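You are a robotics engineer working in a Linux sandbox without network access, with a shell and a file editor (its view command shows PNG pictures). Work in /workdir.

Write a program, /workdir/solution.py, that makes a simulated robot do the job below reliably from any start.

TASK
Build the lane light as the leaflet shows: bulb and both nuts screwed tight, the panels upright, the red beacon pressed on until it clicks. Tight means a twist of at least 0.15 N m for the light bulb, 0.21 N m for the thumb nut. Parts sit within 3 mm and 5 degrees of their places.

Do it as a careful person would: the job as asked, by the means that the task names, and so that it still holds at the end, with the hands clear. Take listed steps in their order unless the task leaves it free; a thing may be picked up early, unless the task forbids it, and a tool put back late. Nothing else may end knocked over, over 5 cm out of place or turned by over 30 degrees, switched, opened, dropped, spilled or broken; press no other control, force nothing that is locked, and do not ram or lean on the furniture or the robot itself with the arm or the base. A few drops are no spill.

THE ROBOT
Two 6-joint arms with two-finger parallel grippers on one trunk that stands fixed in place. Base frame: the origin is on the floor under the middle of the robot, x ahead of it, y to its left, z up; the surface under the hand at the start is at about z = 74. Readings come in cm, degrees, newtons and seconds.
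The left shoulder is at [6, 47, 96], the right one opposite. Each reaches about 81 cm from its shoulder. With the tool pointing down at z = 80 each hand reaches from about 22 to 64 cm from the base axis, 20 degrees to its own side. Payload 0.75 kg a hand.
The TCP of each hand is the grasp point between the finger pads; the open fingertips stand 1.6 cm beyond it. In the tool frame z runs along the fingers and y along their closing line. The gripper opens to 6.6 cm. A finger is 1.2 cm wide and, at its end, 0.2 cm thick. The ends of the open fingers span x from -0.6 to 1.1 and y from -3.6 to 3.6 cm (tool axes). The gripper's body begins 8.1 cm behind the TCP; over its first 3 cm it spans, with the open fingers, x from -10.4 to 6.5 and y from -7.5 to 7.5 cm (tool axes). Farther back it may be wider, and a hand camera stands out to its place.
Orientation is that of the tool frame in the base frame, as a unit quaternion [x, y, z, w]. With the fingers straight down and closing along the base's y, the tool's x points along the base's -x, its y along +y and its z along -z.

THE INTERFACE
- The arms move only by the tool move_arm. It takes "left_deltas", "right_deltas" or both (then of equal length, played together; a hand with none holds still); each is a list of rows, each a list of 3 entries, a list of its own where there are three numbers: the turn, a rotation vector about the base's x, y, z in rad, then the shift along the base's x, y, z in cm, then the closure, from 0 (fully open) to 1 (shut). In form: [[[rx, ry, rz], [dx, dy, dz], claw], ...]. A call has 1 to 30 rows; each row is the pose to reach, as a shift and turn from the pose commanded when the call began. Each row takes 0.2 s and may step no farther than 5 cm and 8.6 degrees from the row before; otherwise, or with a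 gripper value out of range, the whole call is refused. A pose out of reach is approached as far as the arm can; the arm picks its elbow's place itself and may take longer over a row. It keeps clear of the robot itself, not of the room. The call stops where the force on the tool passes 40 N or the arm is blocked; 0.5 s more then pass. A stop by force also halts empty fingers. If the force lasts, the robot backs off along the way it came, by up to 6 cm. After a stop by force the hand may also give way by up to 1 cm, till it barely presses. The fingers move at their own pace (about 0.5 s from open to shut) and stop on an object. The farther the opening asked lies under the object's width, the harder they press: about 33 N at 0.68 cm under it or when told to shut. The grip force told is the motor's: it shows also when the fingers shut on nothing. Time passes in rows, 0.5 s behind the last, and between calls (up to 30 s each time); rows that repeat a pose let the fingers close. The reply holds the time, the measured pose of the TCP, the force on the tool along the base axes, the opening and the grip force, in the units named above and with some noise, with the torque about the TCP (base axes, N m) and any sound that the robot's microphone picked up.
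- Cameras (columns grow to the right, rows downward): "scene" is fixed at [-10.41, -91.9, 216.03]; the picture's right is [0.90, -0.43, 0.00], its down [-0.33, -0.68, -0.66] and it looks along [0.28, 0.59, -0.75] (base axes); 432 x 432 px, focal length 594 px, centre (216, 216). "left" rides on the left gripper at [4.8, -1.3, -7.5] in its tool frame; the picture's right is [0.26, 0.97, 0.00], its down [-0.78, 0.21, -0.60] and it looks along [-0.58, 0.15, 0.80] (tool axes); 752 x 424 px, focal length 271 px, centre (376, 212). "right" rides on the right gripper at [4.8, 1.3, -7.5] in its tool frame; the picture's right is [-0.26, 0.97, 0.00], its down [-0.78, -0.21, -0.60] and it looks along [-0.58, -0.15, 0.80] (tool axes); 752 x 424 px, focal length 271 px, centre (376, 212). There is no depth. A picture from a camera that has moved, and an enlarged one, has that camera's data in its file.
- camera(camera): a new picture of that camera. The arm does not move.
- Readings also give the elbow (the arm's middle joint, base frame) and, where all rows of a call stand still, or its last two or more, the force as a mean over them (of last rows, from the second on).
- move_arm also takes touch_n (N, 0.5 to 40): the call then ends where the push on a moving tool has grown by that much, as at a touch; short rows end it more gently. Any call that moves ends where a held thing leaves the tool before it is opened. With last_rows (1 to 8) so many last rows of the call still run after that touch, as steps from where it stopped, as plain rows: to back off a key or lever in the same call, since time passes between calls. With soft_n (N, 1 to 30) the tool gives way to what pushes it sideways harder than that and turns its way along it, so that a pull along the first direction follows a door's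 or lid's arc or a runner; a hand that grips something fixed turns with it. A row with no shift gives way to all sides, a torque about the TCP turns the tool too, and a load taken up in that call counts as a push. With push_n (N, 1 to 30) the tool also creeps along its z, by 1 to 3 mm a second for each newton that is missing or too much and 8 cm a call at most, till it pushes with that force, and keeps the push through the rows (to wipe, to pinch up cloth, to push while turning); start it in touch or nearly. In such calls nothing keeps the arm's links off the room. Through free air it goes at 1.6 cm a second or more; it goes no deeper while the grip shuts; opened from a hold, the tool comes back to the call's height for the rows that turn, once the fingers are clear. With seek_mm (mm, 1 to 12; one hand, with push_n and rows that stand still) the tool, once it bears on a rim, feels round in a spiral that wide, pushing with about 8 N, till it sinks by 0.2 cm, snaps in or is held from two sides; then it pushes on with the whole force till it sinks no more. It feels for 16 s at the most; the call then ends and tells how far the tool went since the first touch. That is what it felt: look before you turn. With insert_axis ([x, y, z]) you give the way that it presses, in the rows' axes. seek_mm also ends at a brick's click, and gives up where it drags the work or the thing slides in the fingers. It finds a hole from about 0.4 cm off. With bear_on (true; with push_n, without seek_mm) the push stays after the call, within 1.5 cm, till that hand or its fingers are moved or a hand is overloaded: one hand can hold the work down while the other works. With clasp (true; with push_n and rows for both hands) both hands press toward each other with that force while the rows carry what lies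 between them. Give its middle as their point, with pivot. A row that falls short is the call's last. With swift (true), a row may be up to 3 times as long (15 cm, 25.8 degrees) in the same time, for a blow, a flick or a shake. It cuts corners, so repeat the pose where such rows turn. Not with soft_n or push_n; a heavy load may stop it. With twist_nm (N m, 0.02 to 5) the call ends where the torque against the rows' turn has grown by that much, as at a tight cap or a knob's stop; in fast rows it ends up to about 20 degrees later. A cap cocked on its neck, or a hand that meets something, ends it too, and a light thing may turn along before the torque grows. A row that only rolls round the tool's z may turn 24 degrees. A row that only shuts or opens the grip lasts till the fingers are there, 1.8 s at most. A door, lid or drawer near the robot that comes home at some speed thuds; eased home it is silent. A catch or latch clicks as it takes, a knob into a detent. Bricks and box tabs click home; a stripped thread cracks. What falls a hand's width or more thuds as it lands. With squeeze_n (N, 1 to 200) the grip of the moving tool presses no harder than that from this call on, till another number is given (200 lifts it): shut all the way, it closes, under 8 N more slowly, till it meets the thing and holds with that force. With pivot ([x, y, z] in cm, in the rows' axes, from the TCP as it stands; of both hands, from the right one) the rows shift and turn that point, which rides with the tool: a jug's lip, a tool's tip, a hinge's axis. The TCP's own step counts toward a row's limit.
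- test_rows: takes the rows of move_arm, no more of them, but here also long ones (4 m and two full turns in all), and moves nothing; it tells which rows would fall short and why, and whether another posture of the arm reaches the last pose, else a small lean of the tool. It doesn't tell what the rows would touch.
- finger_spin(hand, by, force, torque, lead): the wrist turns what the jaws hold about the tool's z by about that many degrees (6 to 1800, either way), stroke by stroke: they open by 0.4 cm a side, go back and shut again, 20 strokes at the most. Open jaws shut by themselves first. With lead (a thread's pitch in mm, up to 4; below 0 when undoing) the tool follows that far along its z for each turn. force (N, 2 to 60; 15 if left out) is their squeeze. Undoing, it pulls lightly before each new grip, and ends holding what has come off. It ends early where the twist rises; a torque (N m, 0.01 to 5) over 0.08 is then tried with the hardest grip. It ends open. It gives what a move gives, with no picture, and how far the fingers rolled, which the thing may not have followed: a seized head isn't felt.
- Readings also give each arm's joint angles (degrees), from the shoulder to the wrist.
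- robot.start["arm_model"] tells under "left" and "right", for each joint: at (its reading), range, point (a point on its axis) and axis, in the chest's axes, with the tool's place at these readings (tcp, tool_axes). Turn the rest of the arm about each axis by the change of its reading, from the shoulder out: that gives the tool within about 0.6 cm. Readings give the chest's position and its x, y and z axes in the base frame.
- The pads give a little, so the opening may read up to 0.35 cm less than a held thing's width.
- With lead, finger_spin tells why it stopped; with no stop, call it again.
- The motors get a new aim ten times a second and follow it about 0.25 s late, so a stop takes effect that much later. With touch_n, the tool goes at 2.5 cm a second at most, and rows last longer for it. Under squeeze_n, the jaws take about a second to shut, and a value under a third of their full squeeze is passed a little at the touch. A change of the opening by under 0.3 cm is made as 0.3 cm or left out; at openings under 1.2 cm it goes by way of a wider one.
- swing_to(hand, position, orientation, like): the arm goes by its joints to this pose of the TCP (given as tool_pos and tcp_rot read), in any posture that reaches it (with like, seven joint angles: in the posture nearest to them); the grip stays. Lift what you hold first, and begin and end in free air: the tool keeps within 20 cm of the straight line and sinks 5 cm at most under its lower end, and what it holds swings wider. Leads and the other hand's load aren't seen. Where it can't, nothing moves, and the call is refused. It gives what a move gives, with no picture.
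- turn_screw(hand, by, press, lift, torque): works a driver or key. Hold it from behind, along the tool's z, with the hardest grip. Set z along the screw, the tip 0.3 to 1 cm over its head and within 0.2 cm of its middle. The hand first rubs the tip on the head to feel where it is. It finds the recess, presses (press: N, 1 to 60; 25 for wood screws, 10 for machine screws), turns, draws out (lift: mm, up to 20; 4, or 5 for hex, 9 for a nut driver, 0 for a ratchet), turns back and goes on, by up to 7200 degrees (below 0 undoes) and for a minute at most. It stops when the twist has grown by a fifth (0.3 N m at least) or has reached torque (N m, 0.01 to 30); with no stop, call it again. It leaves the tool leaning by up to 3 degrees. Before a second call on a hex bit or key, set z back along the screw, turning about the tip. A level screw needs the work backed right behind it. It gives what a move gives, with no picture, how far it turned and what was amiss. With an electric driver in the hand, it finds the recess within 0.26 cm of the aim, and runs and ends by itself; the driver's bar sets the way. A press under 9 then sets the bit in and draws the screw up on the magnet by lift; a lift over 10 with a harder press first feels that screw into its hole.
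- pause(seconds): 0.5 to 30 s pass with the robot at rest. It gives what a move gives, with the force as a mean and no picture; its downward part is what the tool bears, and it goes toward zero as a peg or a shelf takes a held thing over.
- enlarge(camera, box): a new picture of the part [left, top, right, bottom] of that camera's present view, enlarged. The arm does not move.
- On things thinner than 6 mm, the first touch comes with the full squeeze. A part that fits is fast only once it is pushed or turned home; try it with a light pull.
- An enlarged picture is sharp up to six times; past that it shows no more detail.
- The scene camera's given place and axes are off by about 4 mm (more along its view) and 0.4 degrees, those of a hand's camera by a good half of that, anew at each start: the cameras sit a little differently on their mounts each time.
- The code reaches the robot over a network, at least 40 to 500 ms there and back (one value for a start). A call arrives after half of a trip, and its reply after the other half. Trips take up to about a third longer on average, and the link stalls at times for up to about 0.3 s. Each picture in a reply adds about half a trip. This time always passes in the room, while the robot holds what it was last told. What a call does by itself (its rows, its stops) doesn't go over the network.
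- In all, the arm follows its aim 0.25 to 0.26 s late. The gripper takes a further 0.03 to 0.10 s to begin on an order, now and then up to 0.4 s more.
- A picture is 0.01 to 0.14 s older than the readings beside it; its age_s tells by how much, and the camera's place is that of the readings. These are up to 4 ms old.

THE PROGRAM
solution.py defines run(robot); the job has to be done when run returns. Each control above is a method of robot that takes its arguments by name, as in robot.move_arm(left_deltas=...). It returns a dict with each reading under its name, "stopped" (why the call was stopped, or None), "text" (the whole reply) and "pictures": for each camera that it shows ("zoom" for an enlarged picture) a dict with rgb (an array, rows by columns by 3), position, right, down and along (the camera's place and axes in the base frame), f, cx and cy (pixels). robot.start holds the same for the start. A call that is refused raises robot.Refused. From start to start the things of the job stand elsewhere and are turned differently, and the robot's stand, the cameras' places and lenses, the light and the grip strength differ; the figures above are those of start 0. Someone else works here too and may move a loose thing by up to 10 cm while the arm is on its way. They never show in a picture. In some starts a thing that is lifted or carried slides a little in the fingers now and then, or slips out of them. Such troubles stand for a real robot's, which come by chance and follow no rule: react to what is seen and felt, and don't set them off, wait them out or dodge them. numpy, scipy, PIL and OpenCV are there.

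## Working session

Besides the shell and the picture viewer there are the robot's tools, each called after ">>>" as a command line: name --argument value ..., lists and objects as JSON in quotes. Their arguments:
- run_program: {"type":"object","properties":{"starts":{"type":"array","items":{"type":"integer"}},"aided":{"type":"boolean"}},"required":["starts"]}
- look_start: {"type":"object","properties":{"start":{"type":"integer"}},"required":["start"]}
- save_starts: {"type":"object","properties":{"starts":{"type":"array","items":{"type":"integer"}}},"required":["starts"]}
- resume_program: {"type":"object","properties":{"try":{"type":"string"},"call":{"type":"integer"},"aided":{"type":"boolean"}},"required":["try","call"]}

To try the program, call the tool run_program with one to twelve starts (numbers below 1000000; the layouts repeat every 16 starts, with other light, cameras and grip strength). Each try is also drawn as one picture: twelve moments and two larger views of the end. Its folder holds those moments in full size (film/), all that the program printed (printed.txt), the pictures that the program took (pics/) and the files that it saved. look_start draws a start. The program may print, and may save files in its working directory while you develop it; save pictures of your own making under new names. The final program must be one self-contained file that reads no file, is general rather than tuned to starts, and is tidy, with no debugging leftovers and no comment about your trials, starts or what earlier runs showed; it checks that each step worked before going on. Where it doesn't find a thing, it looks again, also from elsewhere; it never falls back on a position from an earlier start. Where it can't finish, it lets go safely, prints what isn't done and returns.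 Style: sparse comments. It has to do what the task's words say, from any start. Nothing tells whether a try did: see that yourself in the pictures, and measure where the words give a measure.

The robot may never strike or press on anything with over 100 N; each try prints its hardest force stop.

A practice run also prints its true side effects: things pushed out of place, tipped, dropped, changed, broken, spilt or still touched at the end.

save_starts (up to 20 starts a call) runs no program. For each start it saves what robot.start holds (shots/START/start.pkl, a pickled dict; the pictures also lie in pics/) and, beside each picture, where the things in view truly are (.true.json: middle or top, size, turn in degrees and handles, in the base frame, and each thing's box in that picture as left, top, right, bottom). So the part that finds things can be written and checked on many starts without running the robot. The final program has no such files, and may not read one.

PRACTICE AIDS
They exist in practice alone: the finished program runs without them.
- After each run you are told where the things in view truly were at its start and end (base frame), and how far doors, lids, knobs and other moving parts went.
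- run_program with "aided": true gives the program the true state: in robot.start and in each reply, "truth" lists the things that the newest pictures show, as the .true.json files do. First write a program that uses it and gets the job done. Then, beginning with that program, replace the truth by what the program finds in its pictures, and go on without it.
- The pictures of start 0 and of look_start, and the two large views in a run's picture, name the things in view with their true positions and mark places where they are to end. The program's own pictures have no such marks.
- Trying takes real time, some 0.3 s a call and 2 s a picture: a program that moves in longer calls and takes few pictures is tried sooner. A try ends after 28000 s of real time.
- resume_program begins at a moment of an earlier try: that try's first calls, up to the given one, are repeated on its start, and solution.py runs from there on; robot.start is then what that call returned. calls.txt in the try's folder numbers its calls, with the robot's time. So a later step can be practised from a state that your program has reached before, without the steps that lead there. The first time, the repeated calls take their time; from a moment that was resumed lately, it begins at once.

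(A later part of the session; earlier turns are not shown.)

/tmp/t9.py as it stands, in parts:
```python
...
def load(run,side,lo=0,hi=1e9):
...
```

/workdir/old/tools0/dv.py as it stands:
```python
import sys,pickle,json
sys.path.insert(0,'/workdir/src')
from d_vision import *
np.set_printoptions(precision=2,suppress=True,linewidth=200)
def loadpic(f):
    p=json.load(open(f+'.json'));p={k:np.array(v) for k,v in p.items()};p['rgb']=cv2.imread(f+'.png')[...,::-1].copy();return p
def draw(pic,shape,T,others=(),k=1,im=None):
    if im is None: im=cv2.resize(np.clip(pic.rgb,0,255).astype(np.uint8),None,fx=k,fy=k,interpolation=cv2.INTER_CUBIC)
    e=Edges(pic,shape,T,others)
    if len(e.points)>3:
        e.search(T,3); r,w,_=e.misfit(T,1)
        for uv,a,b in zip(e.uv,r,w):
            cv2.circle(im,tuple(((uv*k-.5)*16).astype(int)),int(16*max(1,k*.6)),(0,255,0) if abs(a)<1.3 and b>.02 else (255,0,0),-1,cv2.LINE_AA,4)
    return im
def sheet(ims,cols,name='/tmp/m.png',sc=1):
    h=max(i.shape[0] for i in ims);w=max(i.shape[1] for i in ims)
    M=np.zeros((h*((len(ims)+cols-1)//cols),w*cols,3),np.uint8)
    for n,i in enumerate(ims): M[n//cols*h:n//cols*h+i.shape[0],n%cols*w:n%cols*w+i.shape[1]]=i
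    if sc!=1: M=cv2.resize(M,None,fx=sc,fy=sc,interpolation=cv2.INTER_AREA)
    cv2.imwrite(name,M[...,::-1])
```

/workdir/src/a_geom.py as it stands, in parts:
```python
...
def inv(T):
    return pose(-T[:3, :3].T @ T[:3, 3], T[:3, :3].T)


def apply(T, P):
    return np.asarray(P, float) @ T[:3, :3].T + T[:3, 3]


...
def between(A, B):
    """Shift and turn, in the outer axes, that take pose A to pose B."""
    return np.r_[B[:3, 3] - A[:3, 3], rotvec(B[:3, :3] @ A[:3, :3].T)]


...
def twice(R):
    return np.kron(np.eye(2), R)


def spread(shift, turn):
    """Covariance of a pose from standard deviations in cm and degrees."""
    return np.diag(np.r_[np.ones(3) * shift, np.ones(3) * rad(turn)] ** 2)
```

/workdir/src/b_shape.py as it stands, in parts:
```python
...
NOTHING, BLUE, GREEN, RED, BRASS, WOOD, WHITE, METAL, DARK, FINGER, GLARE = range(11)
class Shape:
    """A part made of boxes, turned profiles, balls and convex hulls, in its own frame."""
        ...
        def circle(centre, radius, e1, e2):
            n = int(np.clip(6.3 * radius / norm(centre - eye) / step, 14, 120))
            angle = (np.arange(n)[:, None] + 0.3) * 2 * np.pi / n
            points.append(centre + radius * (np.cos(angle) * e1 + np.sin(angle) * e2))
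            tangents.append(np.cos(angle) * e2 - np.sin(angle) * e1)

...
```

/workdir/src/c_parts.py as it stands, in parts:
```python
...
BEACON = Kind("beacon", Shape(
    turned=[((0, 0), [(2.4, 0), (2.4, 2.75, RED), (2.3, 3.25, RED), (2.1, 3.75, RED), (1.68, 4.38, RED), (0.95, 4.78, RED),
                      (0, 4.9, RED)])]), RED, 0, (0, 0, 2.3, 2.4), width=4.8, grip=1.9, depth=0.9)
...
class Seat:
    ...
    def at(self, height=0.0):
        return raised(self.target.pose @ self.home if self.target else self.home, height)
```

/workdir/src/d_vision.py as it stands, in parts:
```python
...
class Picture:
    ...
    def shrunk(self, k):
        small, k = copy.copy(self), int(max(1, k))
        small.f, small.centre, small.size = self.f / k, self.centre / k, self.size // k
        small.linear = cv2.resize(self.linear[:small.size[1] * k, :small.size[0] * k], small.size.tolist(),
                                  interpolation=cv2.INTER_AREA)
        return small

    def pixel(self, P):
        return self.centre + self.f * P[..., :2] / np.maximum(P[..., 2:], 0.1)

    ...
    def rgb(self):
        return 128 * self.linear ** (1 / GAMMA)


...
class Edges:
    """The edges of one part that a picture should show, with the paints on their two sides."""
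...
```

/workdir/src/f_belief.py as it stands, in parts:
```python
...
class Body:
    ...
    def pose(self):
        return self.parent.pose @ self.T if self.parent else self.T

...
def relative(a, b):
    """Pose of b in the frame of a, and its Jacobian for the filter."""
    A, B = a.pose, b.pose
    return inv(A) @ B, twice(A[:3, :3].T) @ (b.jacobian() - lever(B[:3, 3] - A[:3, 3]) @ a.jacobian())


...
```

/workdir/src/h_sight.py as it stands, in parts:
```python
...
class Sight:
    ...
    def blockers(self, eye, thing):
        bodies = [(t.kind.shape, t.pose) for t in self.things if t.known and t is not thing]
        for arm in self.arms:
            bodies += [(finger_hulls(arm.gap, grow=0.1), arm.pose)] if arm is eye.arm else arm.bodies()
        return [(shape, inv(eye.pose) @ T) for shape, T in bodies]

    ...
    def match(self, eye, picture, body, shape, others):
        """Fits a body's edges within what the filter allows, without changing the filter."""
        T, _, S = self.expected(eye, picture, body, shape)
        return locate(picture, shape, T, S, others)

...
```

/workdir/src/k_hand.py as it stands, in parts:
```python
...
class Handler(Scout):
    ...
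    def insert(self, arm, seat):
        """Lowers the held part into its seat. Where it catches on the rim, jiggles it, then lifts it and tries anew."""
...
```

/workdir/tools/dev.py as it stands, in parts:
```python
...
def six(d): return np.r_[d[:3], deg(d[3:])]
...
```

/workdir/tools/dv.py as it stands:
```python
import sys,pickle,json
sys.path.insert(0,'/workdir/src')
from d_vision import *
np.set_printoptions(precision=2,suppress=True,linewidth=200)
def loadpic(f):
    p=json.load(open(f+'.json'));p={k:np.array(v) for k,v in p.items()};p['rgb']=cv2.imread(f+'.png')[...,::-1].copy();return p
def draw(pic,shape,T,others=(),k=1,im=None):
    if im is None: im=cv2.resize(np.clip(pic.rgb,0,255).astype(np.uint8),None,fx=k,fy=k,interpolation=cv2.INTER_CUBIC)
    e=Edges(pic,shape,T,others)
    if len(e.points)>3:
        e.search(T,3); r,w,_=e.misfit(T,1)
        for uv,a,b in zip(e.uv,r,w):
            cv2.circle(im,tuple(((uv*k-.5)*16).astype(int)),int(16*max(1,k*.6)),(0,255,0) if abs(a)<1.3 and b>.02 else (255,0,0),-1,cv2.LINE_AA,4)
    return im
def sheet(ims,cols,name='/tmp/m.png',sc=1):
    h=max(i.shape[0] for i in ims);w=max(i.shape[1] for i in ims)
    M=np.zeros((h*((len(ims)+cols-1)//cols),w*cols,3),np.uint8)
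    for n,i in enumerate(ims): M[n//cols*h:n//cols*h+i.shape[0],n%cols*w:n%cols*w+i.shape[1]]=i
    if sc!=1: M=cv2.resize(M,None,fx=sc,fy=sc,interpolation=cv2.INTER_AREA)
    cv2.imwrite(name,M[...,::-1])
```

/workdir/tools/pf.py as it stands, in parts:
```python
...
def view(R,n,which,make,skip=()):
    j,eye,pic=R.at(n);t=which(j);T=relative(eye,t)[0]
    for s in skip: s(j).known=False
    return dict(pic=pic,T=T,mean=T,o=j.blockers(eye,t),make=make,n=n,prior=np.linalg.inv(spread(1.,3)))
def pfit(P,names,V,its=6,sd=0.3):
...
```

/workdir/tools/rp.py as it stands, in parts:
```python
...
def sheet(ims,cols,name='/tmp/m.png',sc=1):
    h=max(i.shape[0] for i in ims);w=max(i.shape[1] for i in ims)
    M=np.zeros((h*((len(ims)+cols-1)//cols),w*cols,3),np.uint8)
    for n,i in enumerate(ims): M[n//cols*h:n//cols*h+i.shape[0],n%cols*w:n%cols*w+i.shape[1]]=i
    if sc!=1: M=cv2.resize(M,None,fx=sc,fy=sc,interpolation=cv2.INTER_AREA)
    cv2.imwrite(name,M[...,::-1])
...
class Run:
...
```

```bash
cd /workdir; cat src/k_hand.py tools/dev.py tools/mk.sh tools/v.py tools/rp.py tools/pf.py
```

```text
from j_scout import *


# ---------------------------------------------------------------- taking and leaving parts

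class Handler(Scout):
    def confirm(self, arm, thing):
        """Checks with the hand's camera that a thing still is where it was."""
        thing.loosen(thing.give(0.5))
        if not self.look(arm.eye, [thing], self.outline(thing))[0].good:
            thing.known = thing.carried
            raise Trouble(f"the {thing.kind.name} is not where it was")

    def pick(self, thing, carry):
        arm, kind, giver = carry.arm, thing.kind, thing.parent if thing.carried else None
        goal = lambda height: backed(arm, thing.pose @ carry.grasp, height)
        if not giver:
            self.engage(arm)
        self.parked.discard(arm)
        arm.claw = 1 - opening(kind) / JAWS
        clear = kind.shape.corners[:, 2].max() - kind.grip + kind.depth
        self.travel(arm, goal(clear + 3))
        for height in (clear + 1.0, 0.7):
            self.confirm(arm, thing)
            if height < 1:
                arm.settle(goal(clear + 0.5), TIP, within(0.2, 0.5, 2, 2))
            arm.straight(goal(height))
        self.confirm(arm, thing)
        arm.straight(goal(0.25))
        arm.settle(goal(0), TIP, within(0.12, 0.17, 1.5, 1.5), 6)
        arm.grip(0)
        if not -min(0.45, 0.6 * kind.width) < arm.gap - kind.width < 0.3:
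            raise Trouble(f"the {kind.name} was not gripped")
        T, lift = inv(arm.pose) @ thing.pose, self.way_out(thing)
        T[1, 3] = -(T[:3, :3] @ (UP * kind.grip))[1]
        if giver:
            self.let_go(giver)
            giver.straight(shifted(giver.pose, -7 * giver.pose[:3, 2]))
        thing.haunts = [(thing.parent, thing.T)] if not giver and thing.parent else thing.haunts
        thing.put(arm, T, spread(0.03, 0.8))
        arm.held = thing
        thing.loosen(thing.give(1.5))
        if giver:
            self.park(giver)
        else:
            arm.straight(raised(arm.pose, lift))
        thing.loosen(thing.give(0.5))
        self.look(arm.eye, [thing], self.outline(thing))

    def way_out(self, thing):
        """How far a part has to be lifted to come free."""
        if thing.kind in PANELS and norm((thing.pose - self.lamp.pose)[:2, 3]) < 10:
            return max(self.lamp.pose[2, 3] + STUD_TOP + 1 - thing.pose[2, 3], 1)
        return 3.5

    def let_go(self, arm):
        thing, arm.held = arm.held, None
        arm.relax()
        arm.grip(opening(thing.kind))

    def watch(self, arm, seat, slip):
        """Measures the held part and its target, from both hands and the scene camera. Returns the doubt at its tip, in cm."""
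        thing, points = arm.held, apply(seat.at(seat.mouth), seat.tip)
        thing.loosen(thing.give(slip))
        self.look(arm.eye, [thing, seat.target], np.vstack([self.outline(thing), points]))
        for eye in (self.other(arm).eye, self.scene):
            self.look(eye, [seat.target, thing], points, 3.0)
        T, J = relative(seat.target, thing)
        rows = [(lever(T[:3, :3] @ point) @ J)[:2] for point in seat.tip]
        return max(np.trace(row @ self.belief.P @ row.T) for row in rows) ** 0.5

    def approach(self, arm, seat):
        """The tool's pose, as a function of the held part's height over its home."""
        thing = arm.held
        turn = Site(self, arm, thing, seat, holds=[inv(thing.T)]).best(0)[1]
        if turn is None:
            raise Trouble(f"the {thing.kind.name} cannot be set down as it is held")
        return lambda height: seat.at(height) @ turn @ inv(thing.T)

    def align(self, arm, seat, goal):
        """Brings the held part's tip just over the mouth of its seat."""
        for step in range(6):
            doubt = self.watch(arm, seat, 0.25 if step else 1.0)
            tip = apply(arm.held.T, seat.tip.mean(0) * UP)
            miss = between(arm.pose @ pose(tip), goal(seat.mouth + 0.4) @ pose(tip))
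            if np.abs(miss / seat.tolerance).max() < 1 and doubt < 0.2:
                return
            if norm(miss[:3]) > 1.2:
                arm.straight(goal(seat.mouth + 1.0))
            else:
                arm.settle(goal(seat.mouth + 0.4), tip, 0.8 * seat.tolerance, 6)

    def sink(self, arm, goal, until, stride):
        """Lowers the held part to a height, or till it bears on something. Returns the height that it reached."""
        height, extra = arm.pose[2, 3] - goal(0)[2, 3], 0.0
        while height > until + 0.03 and extra < 0.7:
            arm.straight(goal(max(height - stride, until - 0.2) - extra), step=0.6, touching=True)
            before, height = height, arm.pose[2, 3] - goal(0)[2, 3]
            if before - height < 0.12:
                extra += 0.25 + (arm.force[2] > 7)
        return height

    def insert(self, arm, seat):
        """Lowers the held part into its seat. Where it catches on the rim, jiggles it, then lifts it and tries anew."""
        thing, inside = arm.held, max(seat.mouth - 1.3, seat.rest)
        points, goal = apply(seat.at(seat.mouth), seat.tip), self.approach(arm, seat)
        self.travel(arm, goal(seat.mouth + 3))
        self.look(arm.eye, [seat.target])
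        for bearing in (135, 135, 110, 160, 135):
            self.attend(arm, [goal(seat.rest)], points, bearing)
            self.align(arm, seat, goal)
            slack = 0.4 * (seat.mouth - inside)
            height = self.sink(arm, goal, inside, 0.5)
            for strength in (1.0, 1.7):
                if height > inside + slack:
                    arm.shake(strength)
                    height = self.sink(arm, goal, inside, 0.4)
            self.watch(arm, seat, 1.0)
            tips = apply(inv(seat.at()) @ thing.pose, seat.tip)
            if lean_of(thing.pose) < 5 and (tips - seat.tip)[:, 2].max() < inside + slack + 0.1:
                self.sink(arm, goal, seat.rest, 2.0)
                return goal
            arm.straight(goal(seat.mouth + 1.5))
        raise Trouble(f"the {thing.kind.name} did not go in")

    def leave(self, arm, seat):
        """Opens the fingers, draws back, and measures where the part has come to rest."""
        thing = arm.held
        if seat.target:
            thing.put(seat.target, inv(seat.target.pose) @ thing.pose, spread([0.1, 0.1, 0.25], 1.5))
            thing.T[2, 3] = min(thing.T[2, 3], seat.home[2, 3] + (0 if thing.kind in PANELS else seat.rest + 0.1))
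        else:
            thing.lay(thing.kind.settled(thing.pose), 0.4, 4)
        self.let_go(arm)
        arm.straight(backed(arm, arm.pose, 4))

    def lay_down(self, arm, seat):
        thing, goal = arm.held, self.approach(arm, seat)
        self.travel(arm, goal(3.5))
        thing.loosen(thing.give(1.0))
        self.look(arm.eye, [thing, self.lamp])
        arm.straight(goal(1.0))
        arm.settle(goal(0.7), TIP, within(0.25, 0.4, 2, 3), 4)
        self.sink(arm, goal, -0.1, 0.5)
        self.leave(arm, seat)
        self.confirm(arm, thing)

    def arc(self, thing, T):
        """The arm, grasp and range of angles with which a part standing at T is best turned."""
        best, angles = (0, None), np.arange(0, -360, -10)
        for arm, tilt in itertools.product(self.arms, sorted(range(-48, 49, 6), key=abs)):
            hold, obstacles = grasp(thing.kind, tilt), self.obstacles(arm, [thing], False)
            tools = np.array([T @ pose(R=rot_z(a)) @ hold for a in angles])
            free = np.minimum(*(arm.chain.solve(tools + pose(UP * h) - pose())[1] for h in (0, 2.5))) > 4
            if min(free.sum() * 10, 200) - 2 * abs(tilt) > best[0]:
                free = [ok and np.isfinite(crowding(arm, tool, opening(thing.kind), obstacles)) for ok, tool in zip(free, tools)]
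                runs = [(free[i:] + free[:i] + [False]).index(False) for i in range(len(free))]
                span = min(10 * max(runs) - 10, 270)
                if min(span, 200) - 2 * abs(tilt) > best[0]:
                    first = angles[np.argmax(runs)] - (10 * max(runs) - 10 - span) / 2
                    best = min(span, 200) - 2 * abs(tilt), (arm, hold, first, span)
        if best[1] is None:
            raise Trouble(f"no hand can turn the {thing.kind.name}")
        return best[1]

    def height(self, arm, thing):
        """Measures how high a part stands on the lamp."""
        thing.loosen(spread([0.01, 0.01, 0.15], 0.1))
        points = self.outline(thing)
        self.look(arm.eye, [self.lamp, thing])
        self.look(self.other(arm).eye, [self.lamp, thing], points, 4)
        return thing.T[2, 3]

    def screw(self, thing, xy, home, pitch, squeeze, twist):
        kind, z = thing.kind, thing.T[2, 3]
        arm, hold, first, span = self.arc(thing, self.lamp.pose @ pose((*xy, z)))
        tool = lambda angle, z: self.lamp.pose @ flat(*xy, angle, z) @ hold
        self.engage(arm)
        arm.claw = 1 - opening(kind) / JAWS
        self.travel(arm, tool(first, z + 2.5))
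        z = self.height(arm, thing)
        arm.straight(tool(first, z))
        for stroke in range(40):
            z = self.height(arm, thing)
            arm.settle(tool(first, z), TIP, within(0.12, 0.15, 1.5, 4))
            arm.grip(0, squeeze)
            turns = np.linspace(0, span, int(span / 5) + 1)[1:]
            reply = arm.follow([arm.aim(tool(first - a, z - pitch * a / 360)) for a in turns], touching=True, twist_nm=twist)
            done = (first - yaw_of(inv(self.lamp.pose) @ arm.pose @ inv(hold)) + 30) % 360 - 30
            SAY(stroke, z, first, span, done, reply["stopped"], arm.gap, arm.force, arm.torque, TXT(reply))
            arm.grip(opening(kind))
            z -= pitch * done / 360
            thing.T[2, 3] = z
            if reply["stopped"] and done < 25 and z < home + 0.1:
                break
            arm.follow([arm.aim(tool(first - a, z)) for a in np.linspace(done, 0, int(abs(done) / 5) + 2)[1:]])
        arm.straight(raised(arm.pose, 4))
        return self.height(arm, thing)


class Job(Handler):
    pass
# ---- development only: tracing, overlays, checkpoints
import pickle, time, os, sys
np.set_printoptions(precision=2, suppress=True, linewidth=200)
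class Tap:
    def __init__(s, robot):
        s._r = robot; s.start = robot.start; s.Refused = robot.Refused; s.n = 0; s.log = []; s.time = 0; s.truth = {}
    def __getattr__(s, name):
        if name.startswith('_'): raise AttributeError(name)
        def call(**k):
            r = getattr(s._r, name)(**k); s.n += 1; s.time = r.get('time', s.time)
            s.log.append((s.n, name, k, {a: b for a, b in r.items() if a != 'pictures'}))
            t = r.get('text', '')
            extra = [l for l in t.split('\n') if l and not l.startswith(('left', 'right', 'time', 'chest'))]
            if name not in ('camera', 'enlarge') and (r.get('stopped') or extra): LOG('   !!', name, r.get('stopped'), extra)
            return r
        return call
TAP = None; LINES = []
def LOG(*a):
    LINES.append(f'[{TAP.n if TAP else 0}] ' + ' '.join(f'{x:.2f}' if isinstance(x, float) else str(x) for x in a))
def SAY(*a):
    LOG(*a); print(LINES[-1])
def six(d): return np.r_[d[:3], deg(d[3:])]
def overlay(pic, shape, T, others, im=None):
    if im is None: im = np.clip(pic.rgb * 1.25, 0, 255).astype(np.uint8).copy()
    e = Edges(pic, shape, T, others)
    if len(e.points) > 3:
        e.search(T, 3); r, w, _ = e.misfit(T, 1)
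        for uv, a, b in zip(e.uv, r, w):
            cv2.circle(im, tuple(((uv - .5) * 16).astype(int).tolist()), 16, (0, 255, 0) if abs(a) < 1.3 and b > .02 else (255, 0, 0), -1, cv2.LINE_AA, 4)
    return im
_shoot, _match, _measure, _find = Sight.shoot, Sight.match, Sight.measure, Sight.find
def shoot(self, eye, *a, **k):
    p = _shoot(self, eye, *a, **k)
    if p is not None: p.n = TAP.n; p.im = None; p.name = eye.name
    return p
def state(self):
    return dict(P=self.belief.P.astype(np.float32), arms=[(a.q, a.errors, a.gap, a.eye.T, a.eye.gains) for a in self.arms], scene=(self.scene.T, self.scene.gains),
                things=[(t.known, t.fitted, None if t.parent is None else self.belief.members.index(t.parent), t.T) for t in self.things])
STATES = {}
def measure(self, eye, picture, thing):
    if picture is None: return _measure(self, eye, picture, thing)
    STATES.setdefault(picture.n, state(self))
    before = relative(eye, thing)[0]; t = time.process_time()
    f = _measure(self, eye, picture, thing)
    LOG('    see', eye.name, thing.kind.name, 'ok' if f.good else 'NO', f'{f.count}/{f.shown}', six(twice(eye.pose[:3, :3]) @ between(before, f.T)), f'{time.process_time() - t:.1f}s')
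    picture.im = overlay(picture, thing.kind.shape, f.T, self.blockers(eye, thing), picture.im)
    cv2.imwrite(f'v{picture.n:04d}_{eye.name}.jpg', picture.im[..., ::-1], [1, 85])
    return f
def find(self, eye, picture, thing, *a, **k):
    STATES.setdefault(picture.n, state(self)); t = time.process_time(); n = TAP.n
    ok = _find(self, eye, picture, thing, *a, **k)
    LOG('  find', eye.name, thing.kind.name, ok, f'{TAP.n - n} pics {time.process_time() - t:.1f}s', thing.pose[:3, 3] if ok else '', yaw_of(thing.pose) if ok else '')
    return ok
Sight.shoot, Sight.measure, Sight.find = shoot, measure, find
def CHECK(j, name, **extra):
    st = state(j); st['P'] = j.belief.P
    st['more'] = [(a.command, a.claw, a.eye.mount, None if a.held is None else j.things.index(a.held), a in j.parked) for a in j.arms]
    st['bench'] = j.bench; st['extra'] = extra
    st['attrs'] = {k: v for k, v in vars(j).items() if k.startswith('m_')}
    start = {k: v for k, v in TAP.start.items() if k != 'pictures'}
    start['pictures'] = TAP.start['pictures']; st['start'] = start; st['n'] = TAP.n
    pickle.dump(st, open(f'ck_{name}.pkl', 'wb')); SAY('CHECK', name, f't={TAP.time:.0f}')
def RESUME(robot, path):
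    st = pickle.load(open('/workdir/runs/' + path, 'rb')); now = robot.start
    robot.start = st['start']; robot.n = st['n']; j = Job(robot); j.belief.P = st['P']; j.bench = st['bench']
    for a, (q, e, gap, T, g), (sl, cl, rd, held, parked) in zip(j.arms, st['arms'], st['more']):
        a.q, a.errors, a.gap, a.eye.T, a.eye.gains, a.command, a.claw, a.eye.mount = q, e, gap, T, g, sl, cl, rd; a.absorb(0)
        if np.abs(sl - q).max() > 9: a.command = a.holding(q) + sl
        a.held = None if held is None else j.things[held]
        if parked: j.parked.add(a)
    j.scene.T, j.scene.gains = st['scene']
    for t, (k, f, p, T) in zip(j.things, st['things']): t.known, t.fitted, t.parent, t.T = k, f, None if p is None else j.belief.members[p], T
    vars(j).update(st['attrs'])
    return j, st['extra']
_straight, _settle, _grip, _send = Arm.straight, Arm.settle, Arm.grip, Arm.send
def straight(self, goal, *a, **k):
    r = _straight(self, goal, *a, **k); LOG('  straight', self.name, six(between(goal, self.pose)), 'F', self.force); return r
def settle(self, goal, point, *a, **k):
    n = TAP.n; e = lambda: six(between(goal @ pose(point), self.pose @ pose(point))); b = e()
    r = _settle(self, goal, point, *a, **k); LOG('  settle', self.name, r, TAP.n - n, b, '->', e()); return r
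def grip(self, *a, **k):
    r = _grip(self, *a, **k); LOG('  grip', self.name, a, 'gap', self.gap, r[self.name + '_grip_force']); return r
Arm.straight, Arm.settle, Arm.grip = straight, settle, grip
def SHOT(j, eye, points=None, pad=2.):
    return j.shoot(eye, points, pad)
def SHOW(c): return ' + '.join('NONE' if k.arm is None else f"{k.arm.name[0]}{deg(np.arccos(-k.grasp[2,2])):.0f}({k.cost:.1f})"+(f">{k.seat.at()[:2,3].round()}" if k is not c[-1] and k.seat else '') for k in c)
def WRAP(cls,name,show=lambda s,a,r:r):
    f=getattr(cls,name)
    def g(self,*a,**k):
        r=f(self,*a,**k);LOG(' ',name,show(self,a,r));return r
    setattr(cls,name,g)
WRAP(Handler,'watch',lambda s,a,r:f'{r:.2f} {six(between(a[1].at(),a[0].held.pose))[:3]} lean {deg(a[0].held.pose[:2,2])}')
WRAP(Handler,'sink',lambda s,a,r:f'to {a[2]:.2f} got {r:.2f} F {a[0].force}')
WRAP(Handler,'pick',lambda s,a,r:f'{a[0].kind.name} in hand {six(between(inv(a[1].grasp),a[0].T))}')
WRAP(Arm,'shake',lambda s,a,r:a)
def traced(body):
    def run(robot):
        global TAP
        TAP = Tap(robot); t = time.time()
        try: body(TAP)
        except Exception:
            import traceback; SAY(traceback.format_exc()[-900:])
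        finally:
            LOG('end: sim', TAP.time, 'real', time.time() - t, 'cpu', time.process_time())
            open('log.txt', 'w').write('\n'.join(LINES) + '\n')
            pickle.dump((TAP.log, STATES, {k: v for k, v in robot.start.items()}), open('log.pkl', 'wb'))
    return run
def REL(j,t,target=None):
    T=inv((target or j.lamp).pose)@t.pose
    return np.r_[T[:3,3],deg(T[:2,2])]
def TXT(r): return [l for l in r["text"].split("\n") if l and not l.startswith(("left","right","time","chest","stopped"))]
#!/bin/bash
cd /workdir; python3 tools/build.py src/[a-z]_*.py tools/dev.py $1 && python3 -m py_compile solution.py
#!/usr/bin/env python3
# usage: v.py run n a-b nr ... (overlay if present, else raw picture); env S=scale
import sys;sys.path.insert(0,'/workdir/tools')
from rp import *
R=Run(sys.argv[1]);d=R.d;ims=[];ns=[]
for a in sys.argv[2:]:
    if '-' in a: x,y=map(int,a.split('-'));ns+=[str(i) for i in range(x,y+1)]
    else: ns.append(a)
for n in ns:
    raw=n.endswith('r');n=int(n.rstrip('r'))
    if n not in R.files: continue
    f=([] if raw else glob.glob(f'{d}/v{n:04d}_*.jpg')) or [R.files[n]]
    im=cv2.imread(f[0]);cv2.putText(im,f"{n} {R.calls[n][2]['camera']}",(4,18),0,.7,(255,0,255),2);ims.append(im)
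W=int(os.environ.get('W',1940));sc=float(os.environ.get('S',1));rows=[[]]
for im in ims:
    im=cv2.resize(im,None,fx=sc,fy=sc,interpolation=cv2.INTER_AREA if sc<1 else cv2.INTER_CUBIC)
    if sum(i.shape[1] for i in rows[-1])+im.shape[1]>W: rows.append([])
    rows[-1].append(im)
h=max(i.shape[0] for r in rows for i in r);M=np.zeros((h*len(rows),max(sum(i.shape[1] for i in r) for r in rows),3),np.uint8)
for k,r in enumerate(rows):
    x=0
    for i in r: M[k*h:k*h+i.shape[0],x:x+i.shape[1]]=i;x+=i.shape[1]
cv2.imwrite('/tmp/m.png',M)
import sys,pickle,json,glob,os,time
sys.path.insert(0,'/workdir/src')
exec('from '+sorted(os.path.basename(f)[:-3] for f in glob.glob('/workdir/src/?_*.py'))[-1]+' import *')
np.set_printoptions(precision=2,suppress=True,linewidth=200)
def six(d): return np.r_[d[:3], deg(d[3:])]
def sheet(ims,cols,name='/tmp/m.png',sc=1):
    h=max(i.shape[0] for i in ims);w=max(i.shape[1] for i in ims)
    M=np.zeros((h*((len(ims)+cols-1)//cols),w*cols,3),np.uint8)
    for n,i in enumerate(ims): M[n//cols*h:n//cols*h+i.shape[0],n%cols*w:n%cols*w+i.shape[1]]=i
    if sc!=1: M=cv2.resize(M,None,fx=sc,fy=sc,interpolation=cv2.INTER_AREA)
    cv2.imwrite(name,M[...,::-1])
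def overlay(pic, shape, T, others=(), im=None):
    if im is None: im = np.clip(pic.rgb * 1.25, 0, 255).astype(np.uint8).copy()
    e = Edges(pic, shape, T, others)
    if len(e.points) > 3:
        e.search(T, 3); r, w, _ = e.misfit(T, 1)
        for uv, a, b in zip(e.uv, r, w):
            cv2.circle(im, tuple(((uv - .5) * 16).astype(int).tolist()), 16, (0, 255, 0) if abs(a) < 1.3 and b > .02 else (255, 0, 0), -1, cv2.LINE_AA, 4)
    return im
def wire(pic,bodies,im,col=(255,255,0)):
    for shape,T in bodies:
        for m,h in zip(shape.middles,shape.halves):
            C=np.array(list(itertools.product((-1,1),repeat=3)));P=apply(T,m+h*C)
            if P[:,2].min()<2: continue
            uv=pic.pixel(P)
            for i in range(8):
                for k in range(i):
                    if (C[i]!=C[k]).sum()==1: cv2.line(im,tuple(uv[i].astype(int).tolist()),tuple(uv[k].astype(int).tolist()),col,1,cv2.LINE_AA)
    return im
class Run:
    def __init__(s,name):
        s.d=glob.glob('/workdir/runs/'+name.replace('/','*_start'))[-1]
        s.log,s.states,s.start=pickle.load(open(s.d+'/log.pkl','rb'))
        fs=sorted((f for f in glob.glob(s.d+'/pics/*.png') if not os.path.basename(f).startswith('000_')),key=lambda f:int(os.path.basename(f).split('_')[0]))
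        ns=[l[0] for l in s.log if l[1] in('camera','enlarge')]
        assert len(fs)>=len(ns),(len(fs),len(ns))
        s.files=dict(zip(ns,fs[len(fs)-len(ns):]));s.calls={l[0]:l for l in s.log}
    def origin(s):
        class F: start=s.start if 'arm_model' in s.start and len(s.start.get('pictures',()))==3 else pickle.load(open(glob.glob(s.d+'/ck_*.pkl')[0],'rb'))['start']
        return F
    def data(s,n):
        f=s.files[n];p={k:np.array(v) for k,v in json.load(open(f[:-3]+'json')).items()};p['rgb']=cv2.imread(f)[...,::-1].copy();return p
    def at(s,n):
        j=Job(s.origin());st=s.states[max(k for k in s.states if k<=n)]
        N=len(st['P']);j.belief.P=st['P'].astype(float)
        for a,(q,e,gap,T,g) in zip(j.arms,st['arms']): a.q,a.errors,a.gap,a.eye.T,a.eye.gains=q,e,gap,T,g;a.absorb(0)
        j.scene.T,j.scene.gains=st['scene']
        for t,(k,f,p,T) in zip(j.things,st['things']): t.known,t.fitted,t.parent,t.T=k,f,None if p is None else j.belief.members[p],T
        eye={'scene':j.scene,'left':j.arms[0].eye,'right':j.arms[1].eye}[s.calls[n][2]['camera']]
        return j,eye,Picture(s.data(n),eye.gains)
# generic shape-parameter fit over views: dict(pic,T,o,make)
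import sys;sys.path.insert(0,'/workdir/tools')
from rp import *
from scipy.spatial import cKDTree
def view(R,n,which,make,skip=()):
    j,eye,pic=R.at(n);t=which(j);T=relative(eye,t)[0]
    for s in skip: s(j).known=False
    return dict(pic=pic,T=T,mean=T,o=j.blockers(eye,t),make=make,n=n,prior=np.linalg.inv(spread(1.,3)))
def pfit(P,names,V,its=6,sd=0.3):
    for it in range(its):
        n=len(names);H=np.eye(n)/sd**2;g=np.zeros(n);allr=[]
        for v in V:
            S=v['make'](P);SS=[v['make']({**P,k:P[k]+.01}) for k in names]
            f=fit(v['pic'],S,v['T'],v['mean'],v['prior'],v['o'],(9,6,4,2.5) if it==0 else (5,2.5));v['T']=f.T;v['share']=f.share
            if f.share<.4: continue
            e=Edges(v['pic'],S,f.T,v['o']);e.search(f.T,8 if it<its-2 else 3);r,w,J=e.misfit(f.T,4 if it<its-2 else 1)
            eye=inv(f.T)[:3,3];Jp=[]
            for s2 in SS:
                pts,tan=s2.outline(eye,5/v['pic'].f)
                i=cKDTree(pts).query(e.points)[1]
                X=pts[i]+tan[i]*((e.points-pts[i])*tan[i]).sum(1)[:,None]
                X=np.where((norm(X-e.points,axis=1)<.04)[:,None],X,e.points)
                Jp.append(((v['pic'].pixel(apply(f.T,X))-e.uv)*e.normal).sum(1)/.01)
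            Jp=np.array(Jp).T
            A=np.linalg.inv((J.T*w)@J+v['prior']);B=(J.T*w)@Jp
            H+=(Jp.T*w)@Jp-B.T@A@B;g+=(Jp.T*w)@r-B.T@A@((J.T*w)@r+v['prior']@between(v['mean'],f.T));allr.append(r[w>.2])
        d=-np.linalg.solve(H,g)
        for k,x in zip(names,d):P[k]+=float(x)
    print({k:(round(P[k],3),round(float(s),3)) for k,s in zip(names,np.sqrt(np.diag(np.linalg.inv(H))))},'rms',np.concatenate(allr).std().round(3),np.array([v['share'] for v in V]))
    return P
def draw(P,V,cols=3,sc=1):
    sheet([overlay(v['pic'],v['make'](P),v['T'],v['o']) for v in V],cols,sc=sc)
```

```bash
cd /workdir; tail -30 runs/022*start13/log.txt; S=0.85 tools/v.py 022/13 113-121; cp /tmp/m.png /tmp/m1.png;  S=0.85 tools/v.py 022/4 72-80; cat /tmp/f1.py
```

```text
[112]     see scene base ok 24/25 [-0.02  0.03  0.07 -0.   -0.01  0.01] 0.0s
[112]     see scene roof ok 64/66 [ 0.   -0.03 -0.03  0.01 -0.01 -0.01] 0.0s
[112] roof [-0.08 -0.1  10.99 -0.24  0.05]
[112] r24(3.3)
[116]     see right beacon ok 71/107 [-0.03  0.02  0.    0.03  0.01  0.36] 0.6s
[117]   straight right [ 0.03 -0.08  0.07 -0.13 -0.17 -0.03] F [0.3 0.5 1.4]
[118]     see right beacon ok 74/108 [-0.05  0.05  0.02  0.01 -0.03 -3.37] 0.7s
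[119]   settle right True 1 [-0.09  0.    0.55 -0.15 -0.14  3.34] -> [-0.08 -0.18 -0.22  0.28  0.17 -0.15]
[120]   straight right [ 0.02  0.05  0.    0.27 -0.12 -0.29] F [ 0.1 -0.4  1.3]
[121]     see right beacon NO 69/119 [-0.06  0.03  0.05  0.05 -0.11  1.73] 0.7s
[121] Traceback (most recent call last):
  File "solution.py", line 1706, in run
    try: body(TAP)
         ~~~~^^^^^
  File "solution.py", line 1733, in run
    arm,goal=bring(t,seat)
             ~~~~~^^^^^^^^
  File "solution.py", line 1727, in bring
    c,b=j.plan(t,seat);SAY(SHOW(c));k=c[0];j.pick(t,k)
                                           ~~~~~~^^^^^
  File "solution.py", line 1696, in g
    r=f(self,*a,**k);LOG(' ',name,show(self,a,r));return r
  File "solution.py", line 1430, in pick
    self.confirm(arm, thing)
    ~~~~~~~~~~~~^^^^^^^^^^^^
  File "solution.py", line 1414, in confirm
    raise Trouble(f"the {thing.kind.name} is not where it was")
<run_path>.Trouble: the beacon is not where it was

[121] end: sim 140.70 real 157.00 cpu 26.05
import sys;sys.path.insert(0,'/workdir/tools')
from pf import *
P=dict(px=6.27,py=9.28,post=11.14,stud=12.5,sr=.28,sx=5.5,sy=8.5,w=2.02,sock=2.49,sock_r=1.98,rx=6.7,ry=9.7,t=.42,kr=1.745,kh=2.35,seat=11.3,hr=.355,pt=.8)
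def lampp(P):
    return ([slab(P['px'],P['py'],-P['pt'],0,BLUE),slab(3.8,12.5,-PLATE,.4-PLATE,METAL)]+[slab(P['w']/2,P['w']/2,0,P['post'],BLUE,x*(P['px']-P['w']/2),y*(P['py']-P['w']/2)) for x in(-1,1) for y in(-1,1)],
      [((0,0),[(P['sock_r'],0),(P['sock_r'],P['sock'],WHITE),(1.355,P['sock'],WHITE),(1.355,.4,DARK),(0,.4,DARK)])]+[((s*P['sx'],-s*P['sy']),[(P['sr'],P['post']),(P['sr'],P['stud']-.08,METAL),(P['sr']-.08,P['stud'],METAL),(0,P['stud'],METAL)]) for s in(-1,1)])
def roofp(P,z=0):
    t=P['t']+z;h=P['kh']+z
    return ([slab(P['rx'],P['ry'],z,t,BLUE)],[((0,0),[(P['kr'],t),(P['kr'],h-.2,WHITE),(P['kr']-.2,h,WHITE),(0,h,WHITE)])]+[((s*P['sx'],-s*P['sy']),[(P['hr'],t+.005),(0,t+.005,DARK)]) for s in(-1,1)])
lamp=lambda P:Shape(*lampp(P),vague=chamfered)
roof=lambda P:Shape(*roofp(P))
def both(P):
    a,b=lampp(P),roofp(P,P['seat']);return Shape(a[0]+b[0],a[1]+b[1],vague=lambda X:X[:,2]<-.55)
V=[]
R=Run('019/13')
for n in (25,28,45,47,51,64,81): V.append(view(R,n,lambda j:j.lamp,lamp))
for n in (30,32,35,40,47,51,64,81,82): V.append(view(R,n,lambda j:j.roof,roof))
for n in (93,94,95): V.append(view(R,n,lambda j:j.lamp,both,[lambda j:j.roof]))
names=[k for k in P if k not in('ry','pt')]
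P=pfit(P,names,V,8)
draw(P,[V[i] for i in (2,5,9,13,17,18)],2,1.25)
```

View /tmp/m1.png

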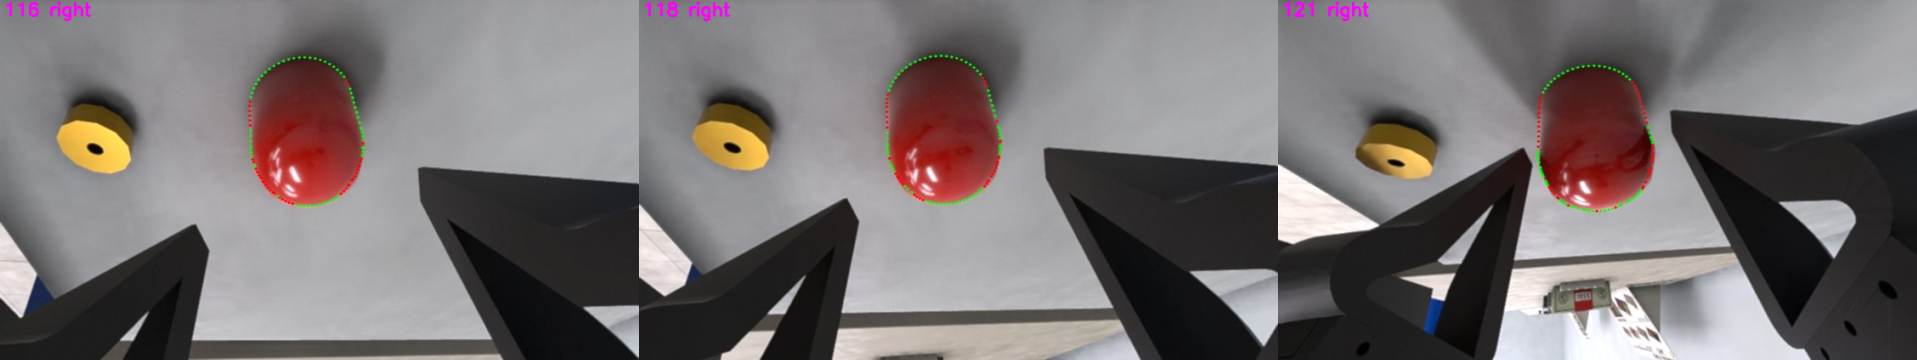

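View /tmp/m.png

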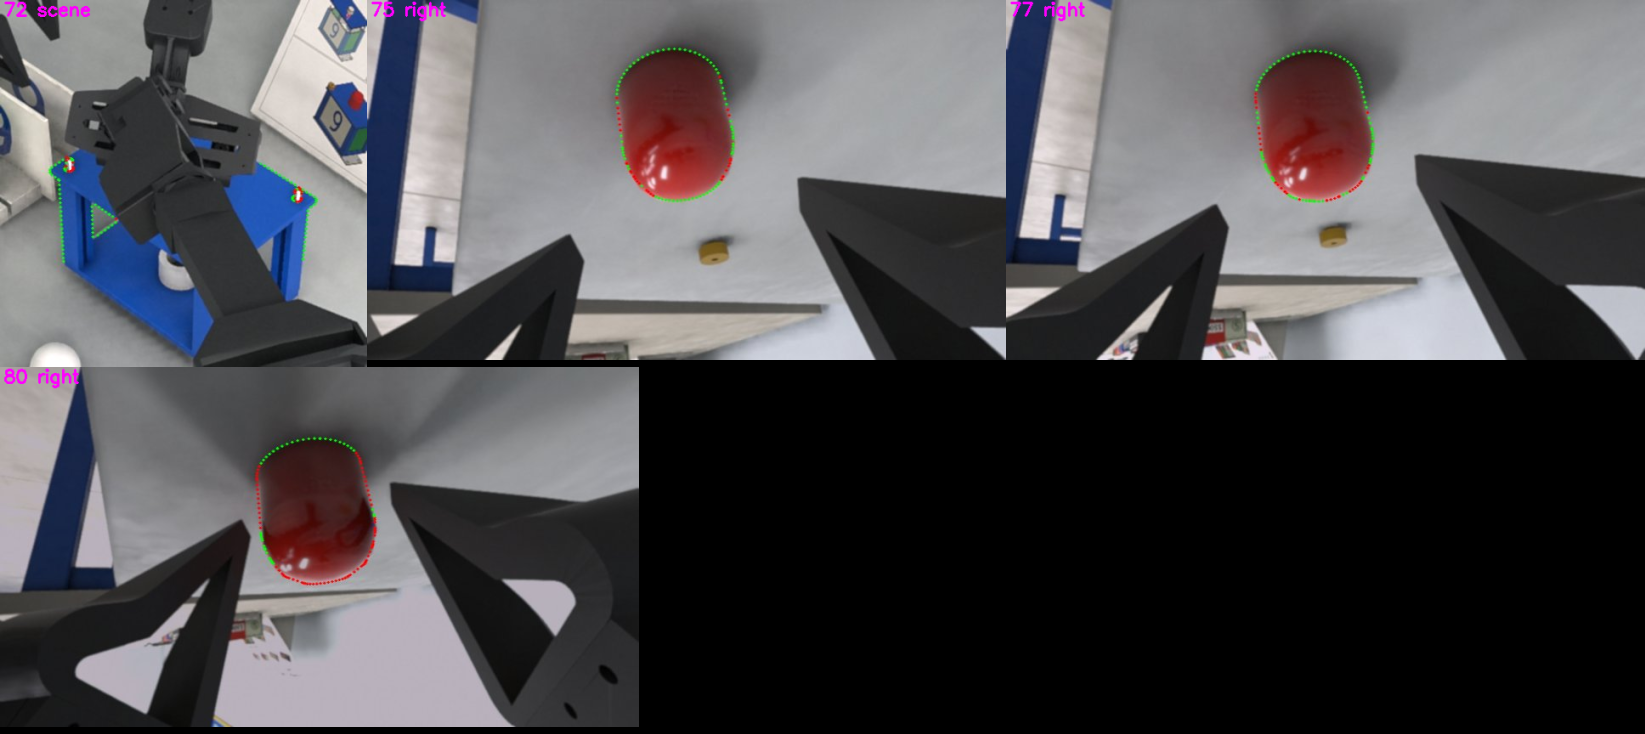

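```bash
cd /workdir; cat > /tmp/f2.py <<'E'
import sys;sys.path.insert(0,'/workdir/tools')
from pf import *
ims=[]
for name,ns in (('022/13',(116,121)),('022/4',(77,80))):
    R=Run(name)
    for n in ns:
        j,eye,pic=R.at(n);t=j.beacon;T=relative(eye,t)[0]
        uv=pic.pixel(apply(T,BEACON.shape.middle)).astype(int)
        im=np.clip(pic.rgb*1.25,0,255).astype(np.uint8)[uv[1]-105:uv[1]+105,uv[0]-90:uv[0]+90]
        ims.append(cv2.resize(im,None,fx=2.6,fy=2.6,interpolation=cv2.INTER_CUBIC))
        for k in (1,2,3):
            p=pic.shrunk(k);f=j.match(eye,p,t,BEACON.shape,j.blockers(eye,t));print(name,n,k,f.count,f.shown,six(twice(eye.pose[:3,:3])@between(T,f.T)))
        print(pic.rgb[uv[1],uv[0]-75:uv[0]-50].round().astype(int).T)
sheet(ims,4)
E
python3 /tmp/f2.py
```

```text
022/13 116 1 71 106 [-0.03  0.04  0.03  0.03 -0.01 -9.38]
022/13 116 2 49 61 [-0.03  0.03  0.07  0.01 -0.04 11.53]
022/13 116 3 42 45 [ 0.   -0.06  0.03 -0.04 -0.01 -5.44]
[[119 118 117 117 116 115 116 119 127 133 130 129 130 130 129 129 129 128 128 128 128 128 129 129 128]
 [113 113 112 112 111 110 109 108 105  94  76  64  57  51  45  40  35  31  28  27  27  27  26  25  24]
 [115 115 114 114 113 112 111 110 106  95  76  63  56  50  43  36  31  25  21  20  21  21  21  20  19]]
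022/13 121 1 69 119 [-0.06  0.03  0.05  0.05 -0.11  1.73]
022/13 121 2 56 66 [-0.05  0.05  0.04  0.   -0.04 -0.49]
022/13 121 3 41 48 [-0.02  0.08  0.03 -0.   -0.02  0.07]
[[127 127 126 125 124 123 124 122 108  93  85  82  79  77  77  77  77  78  80  81  82  81  81  81  81]
 [124 123 122 121 121 120 120 115  97  75  61  53  46  39  34  29  26  24  24  26  27  26  24  23  23]
 [126 125 125 124 123 122 122 118  99  76  61  52  45  37  32  27  23  21  22  23  25  24  22  20  20]]
022/4 77 1 82 112 [-0.05  0.01 -0.    0.04 -0.03 -0.26]
022/4 77 2 61 67 [-0.05  0.03 -0.01  0.01 -0.01  0.25]
022/4 77 3 52 54 [-0.08  0.05  0.01  0.01 -0.01 -0.73]
[[111 111 110 110 110 110 111 114 120 125 124 121 119 117 115 114 114 113 112 111 110 110 110 110 110]
 [110 110 109 109 109 108 107 107 105  98  84  71  61  54  50  47  45  44  42  40  39  38  37  37  37]
 [113 112 112 111 111 111 111 110 108  99  85  71  61  54  49  46  44  42  40  38  36  35  35  34  34]]
022/4 80 1 38 118 [-0.    0.05  0.01  0.02 -0.02 -0.15]
022/4 80 2 49 67 [ 0.    0.02 -0.04 -0.01  0.02  1.1 ]
022/4 80 3 49 55 [-0.03  0.07 -0.03 -0.01  0.01  0.72]
[[112 113 113 114 114 113 113 112 112 109 100  83  65  54  56  62  65  65  64  65  66  67  67  68  69]
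 [111 112 112 113 113 112 111 110 110 106  93  72  48  31  29  34  36  35  33  32  32  32  31  31  31]
 [115 114 115 115 115 115 114 114 113 109  96  74  49  31  28  34  36  35  32  31  31  31  30  29  29]]
```

View /tmp/m.png

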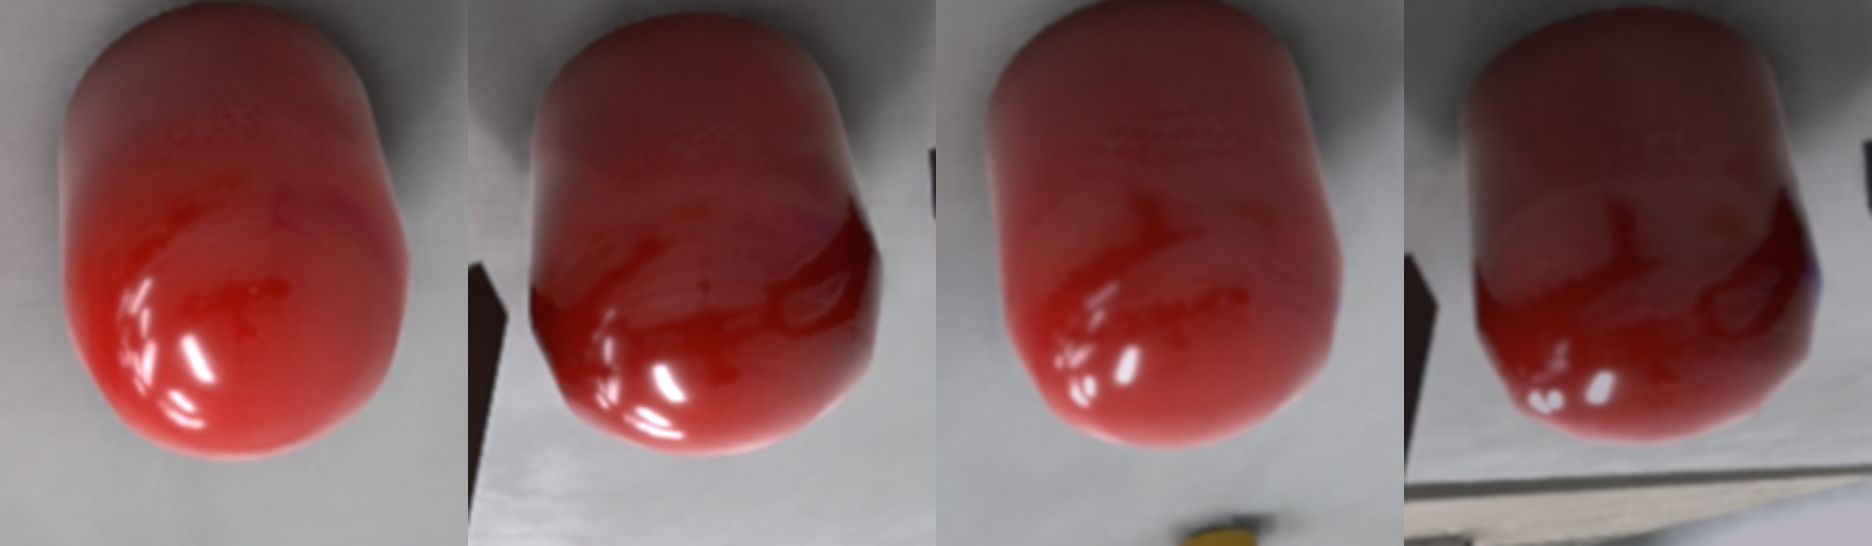

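```bash
cd /workdir; cat > /tmp/f2.py <<'E'
import sys;sys.path.insert(0,'/workdir/tools')
from pf import *
P=dict(R=2.4,h1=2.9,r2=2.0,h2=4.1,r3=1.0,h3=4.8,h4=4.9)
mk=lambda P:Shape(turned=[((0,0),[(P['R'],0),(P['R'],P['h1'],RED),(P['r2'],P['h2'],RED),(P['r3'],P['h3'],RED),(0,P['h4'],RED)])])
V=[]
for name,ns in (('022/13',(116,118,121)),('022/4',(75,77,80))):
    R=Run(name)
    for n in ns:
        v=view(R,n,lambda j:j.beacon,mk);v['full']=v['pic'];v['pic']=v['pic'].shrunk(2);v['prior']=np.linalg.inv(spread(.06,.3));V.append(v)
P=pfit(P,['h1','r2','h2','r3','h3'],V,8)
ims=[]
for v in V:
    pic=v['full'];uv=pic.pixel(apply(v['T'],BEACON.shape.middle)).astype(int)
    im=cv2.resize(np.clip(pic.rgb*1.25,0,255).astype(np.uint8),None,fx=3,fy=3,interpolation=cv2.INTER_CUBIC)
    e=Edges(pic,mk(P),v['T'],v['o'])
    for p in pic.pixel(apply(v['T'],e.points)): cv2.circle(im,tuple((p*3-.5).astype(int).tolist()),2,(0,255,0),-1)
    ims.append(im[3*max(0,uv[1]-105):3*uv[1]+315,3*uv[0]-270:3*uv[0]+270])
sheet([ims[i] for i in (0,2,5)],3)
E
python3 /tmp/f2.py; cat shots/13/pics/000_scene.true.json | python3 -c "
import json,sys
d=json.load(sys.stdin)
for t in (d if isinstance(d,list) else d.get('things',d)): print(t)" | cut -c1-260
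```

```text
{'h1': (3.069, 0.07), 'r2': (2.082, 0.022), 'h2': (4.06, 0.038), 'r3': (1.491, 0.075), 'h3': (4.513, 0.05)} rms 0.342 [0.94 0.98 0.95 0.98 0.98 0.84]
{'name': 'side panel', 'centre': [40.8, 25.1, 79.9], 'size': [9.3, 0.4, 10.9], 'yaw': -73.0, 'tilt': 3, 'foot_top_z': [74.5, 85.4], 'box': [153, 283, 162, 327]}
{'name': 'number panel', 'centre': [49.4, 27.7, 79.9], 'size': [15.3, 0.4, 10.9], 'yaw': -73.0, 'tilt': 3, 'foot_top_z': [74.5, 85.4], 'box': [113, 270, 131, 337]}
{'name': 'side panel', 'centre': [45.1, 26.4, 79.9], 'size': [9.3, 0.4, 10.9], 'yaw': -73.0, 'tilt': 3, 'foot_top_z': [74.5, 85.4], 'box': [134, 282, 145, 326]}
{'name': 'number panel', 'centre': [53.7, 29.0, 79.9], 'size': [15.3, 0.4, 10.9], 'yaw': -73.0, 'tilt': 3, 'foot_top_z': [74.5, 85.4], 'box': [94, 269, 115, 336]}
{'name': 'lamp roof', 'centre': [48.9, -20.3, 75.2], 'size': [19.4, 13.4, 2.4], 'yaw': -78.0, 'tilt': 0, 'foot_top_z': [74.0, 76.4], 'box': [168, 133, 219, 185]}
{'name': 'light bulb', 'centre': [30.5, 9.1, 75.9], 'size': [4.5, 4.5, 7.8], 'yaw': 146.0, 'tilt': 79, 'foot_top_z': [72.2, 79.7], 'box': [206, 253, 229, 279]}
{'name': 'thumb nut', 'centre': [23.9, -26.0, 74.7], 'size': [2.8, 2.7, 1.5], 'yaw': 112.0, 'tilt': 0, 'foot_top_z': [74.0, 75.5], 'box': [271, 165, 281, 174]}
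{'name': 'thumb nut', 'centre': [25.0, -33.3, 74.7], 'size': [2.8, 2.7, 1.5], 'yaw': 106.0, 'tilt': 0, 'foot_top_z': [74.0, 75.5], 'box': [275, 144, 284, 154]}
{'name': 'red beacon', 'centre': [33.8, -30.7, 76.4], 'size': [4.8, 4.8, 4.9], 'yaw': -69.0, 'tilt': 0, 'foot_top_z': [74.0, 78.9], 'box': [242, 136, 259, 156]}
{'name': 'bulb holder', 'centre': [28.0, -15.0, 75.0], 'size': [6.0, 6.0, 2.0], 'yaw': -90.0, 'tilt': 0, 'foot_top_z': [74.0, 76.0], 'box': [248, 186, 265, 197]}
{'name': 'panel rack', 'centre': [47.5, 27.1, 75.0], 'size': [12.0, 17.5, 2.0], 'yaw': -73.0, 'tilt': 0, 'foot_top_z': [74.0, 76.0], 'box': [106, 283, 170, 333]}
```

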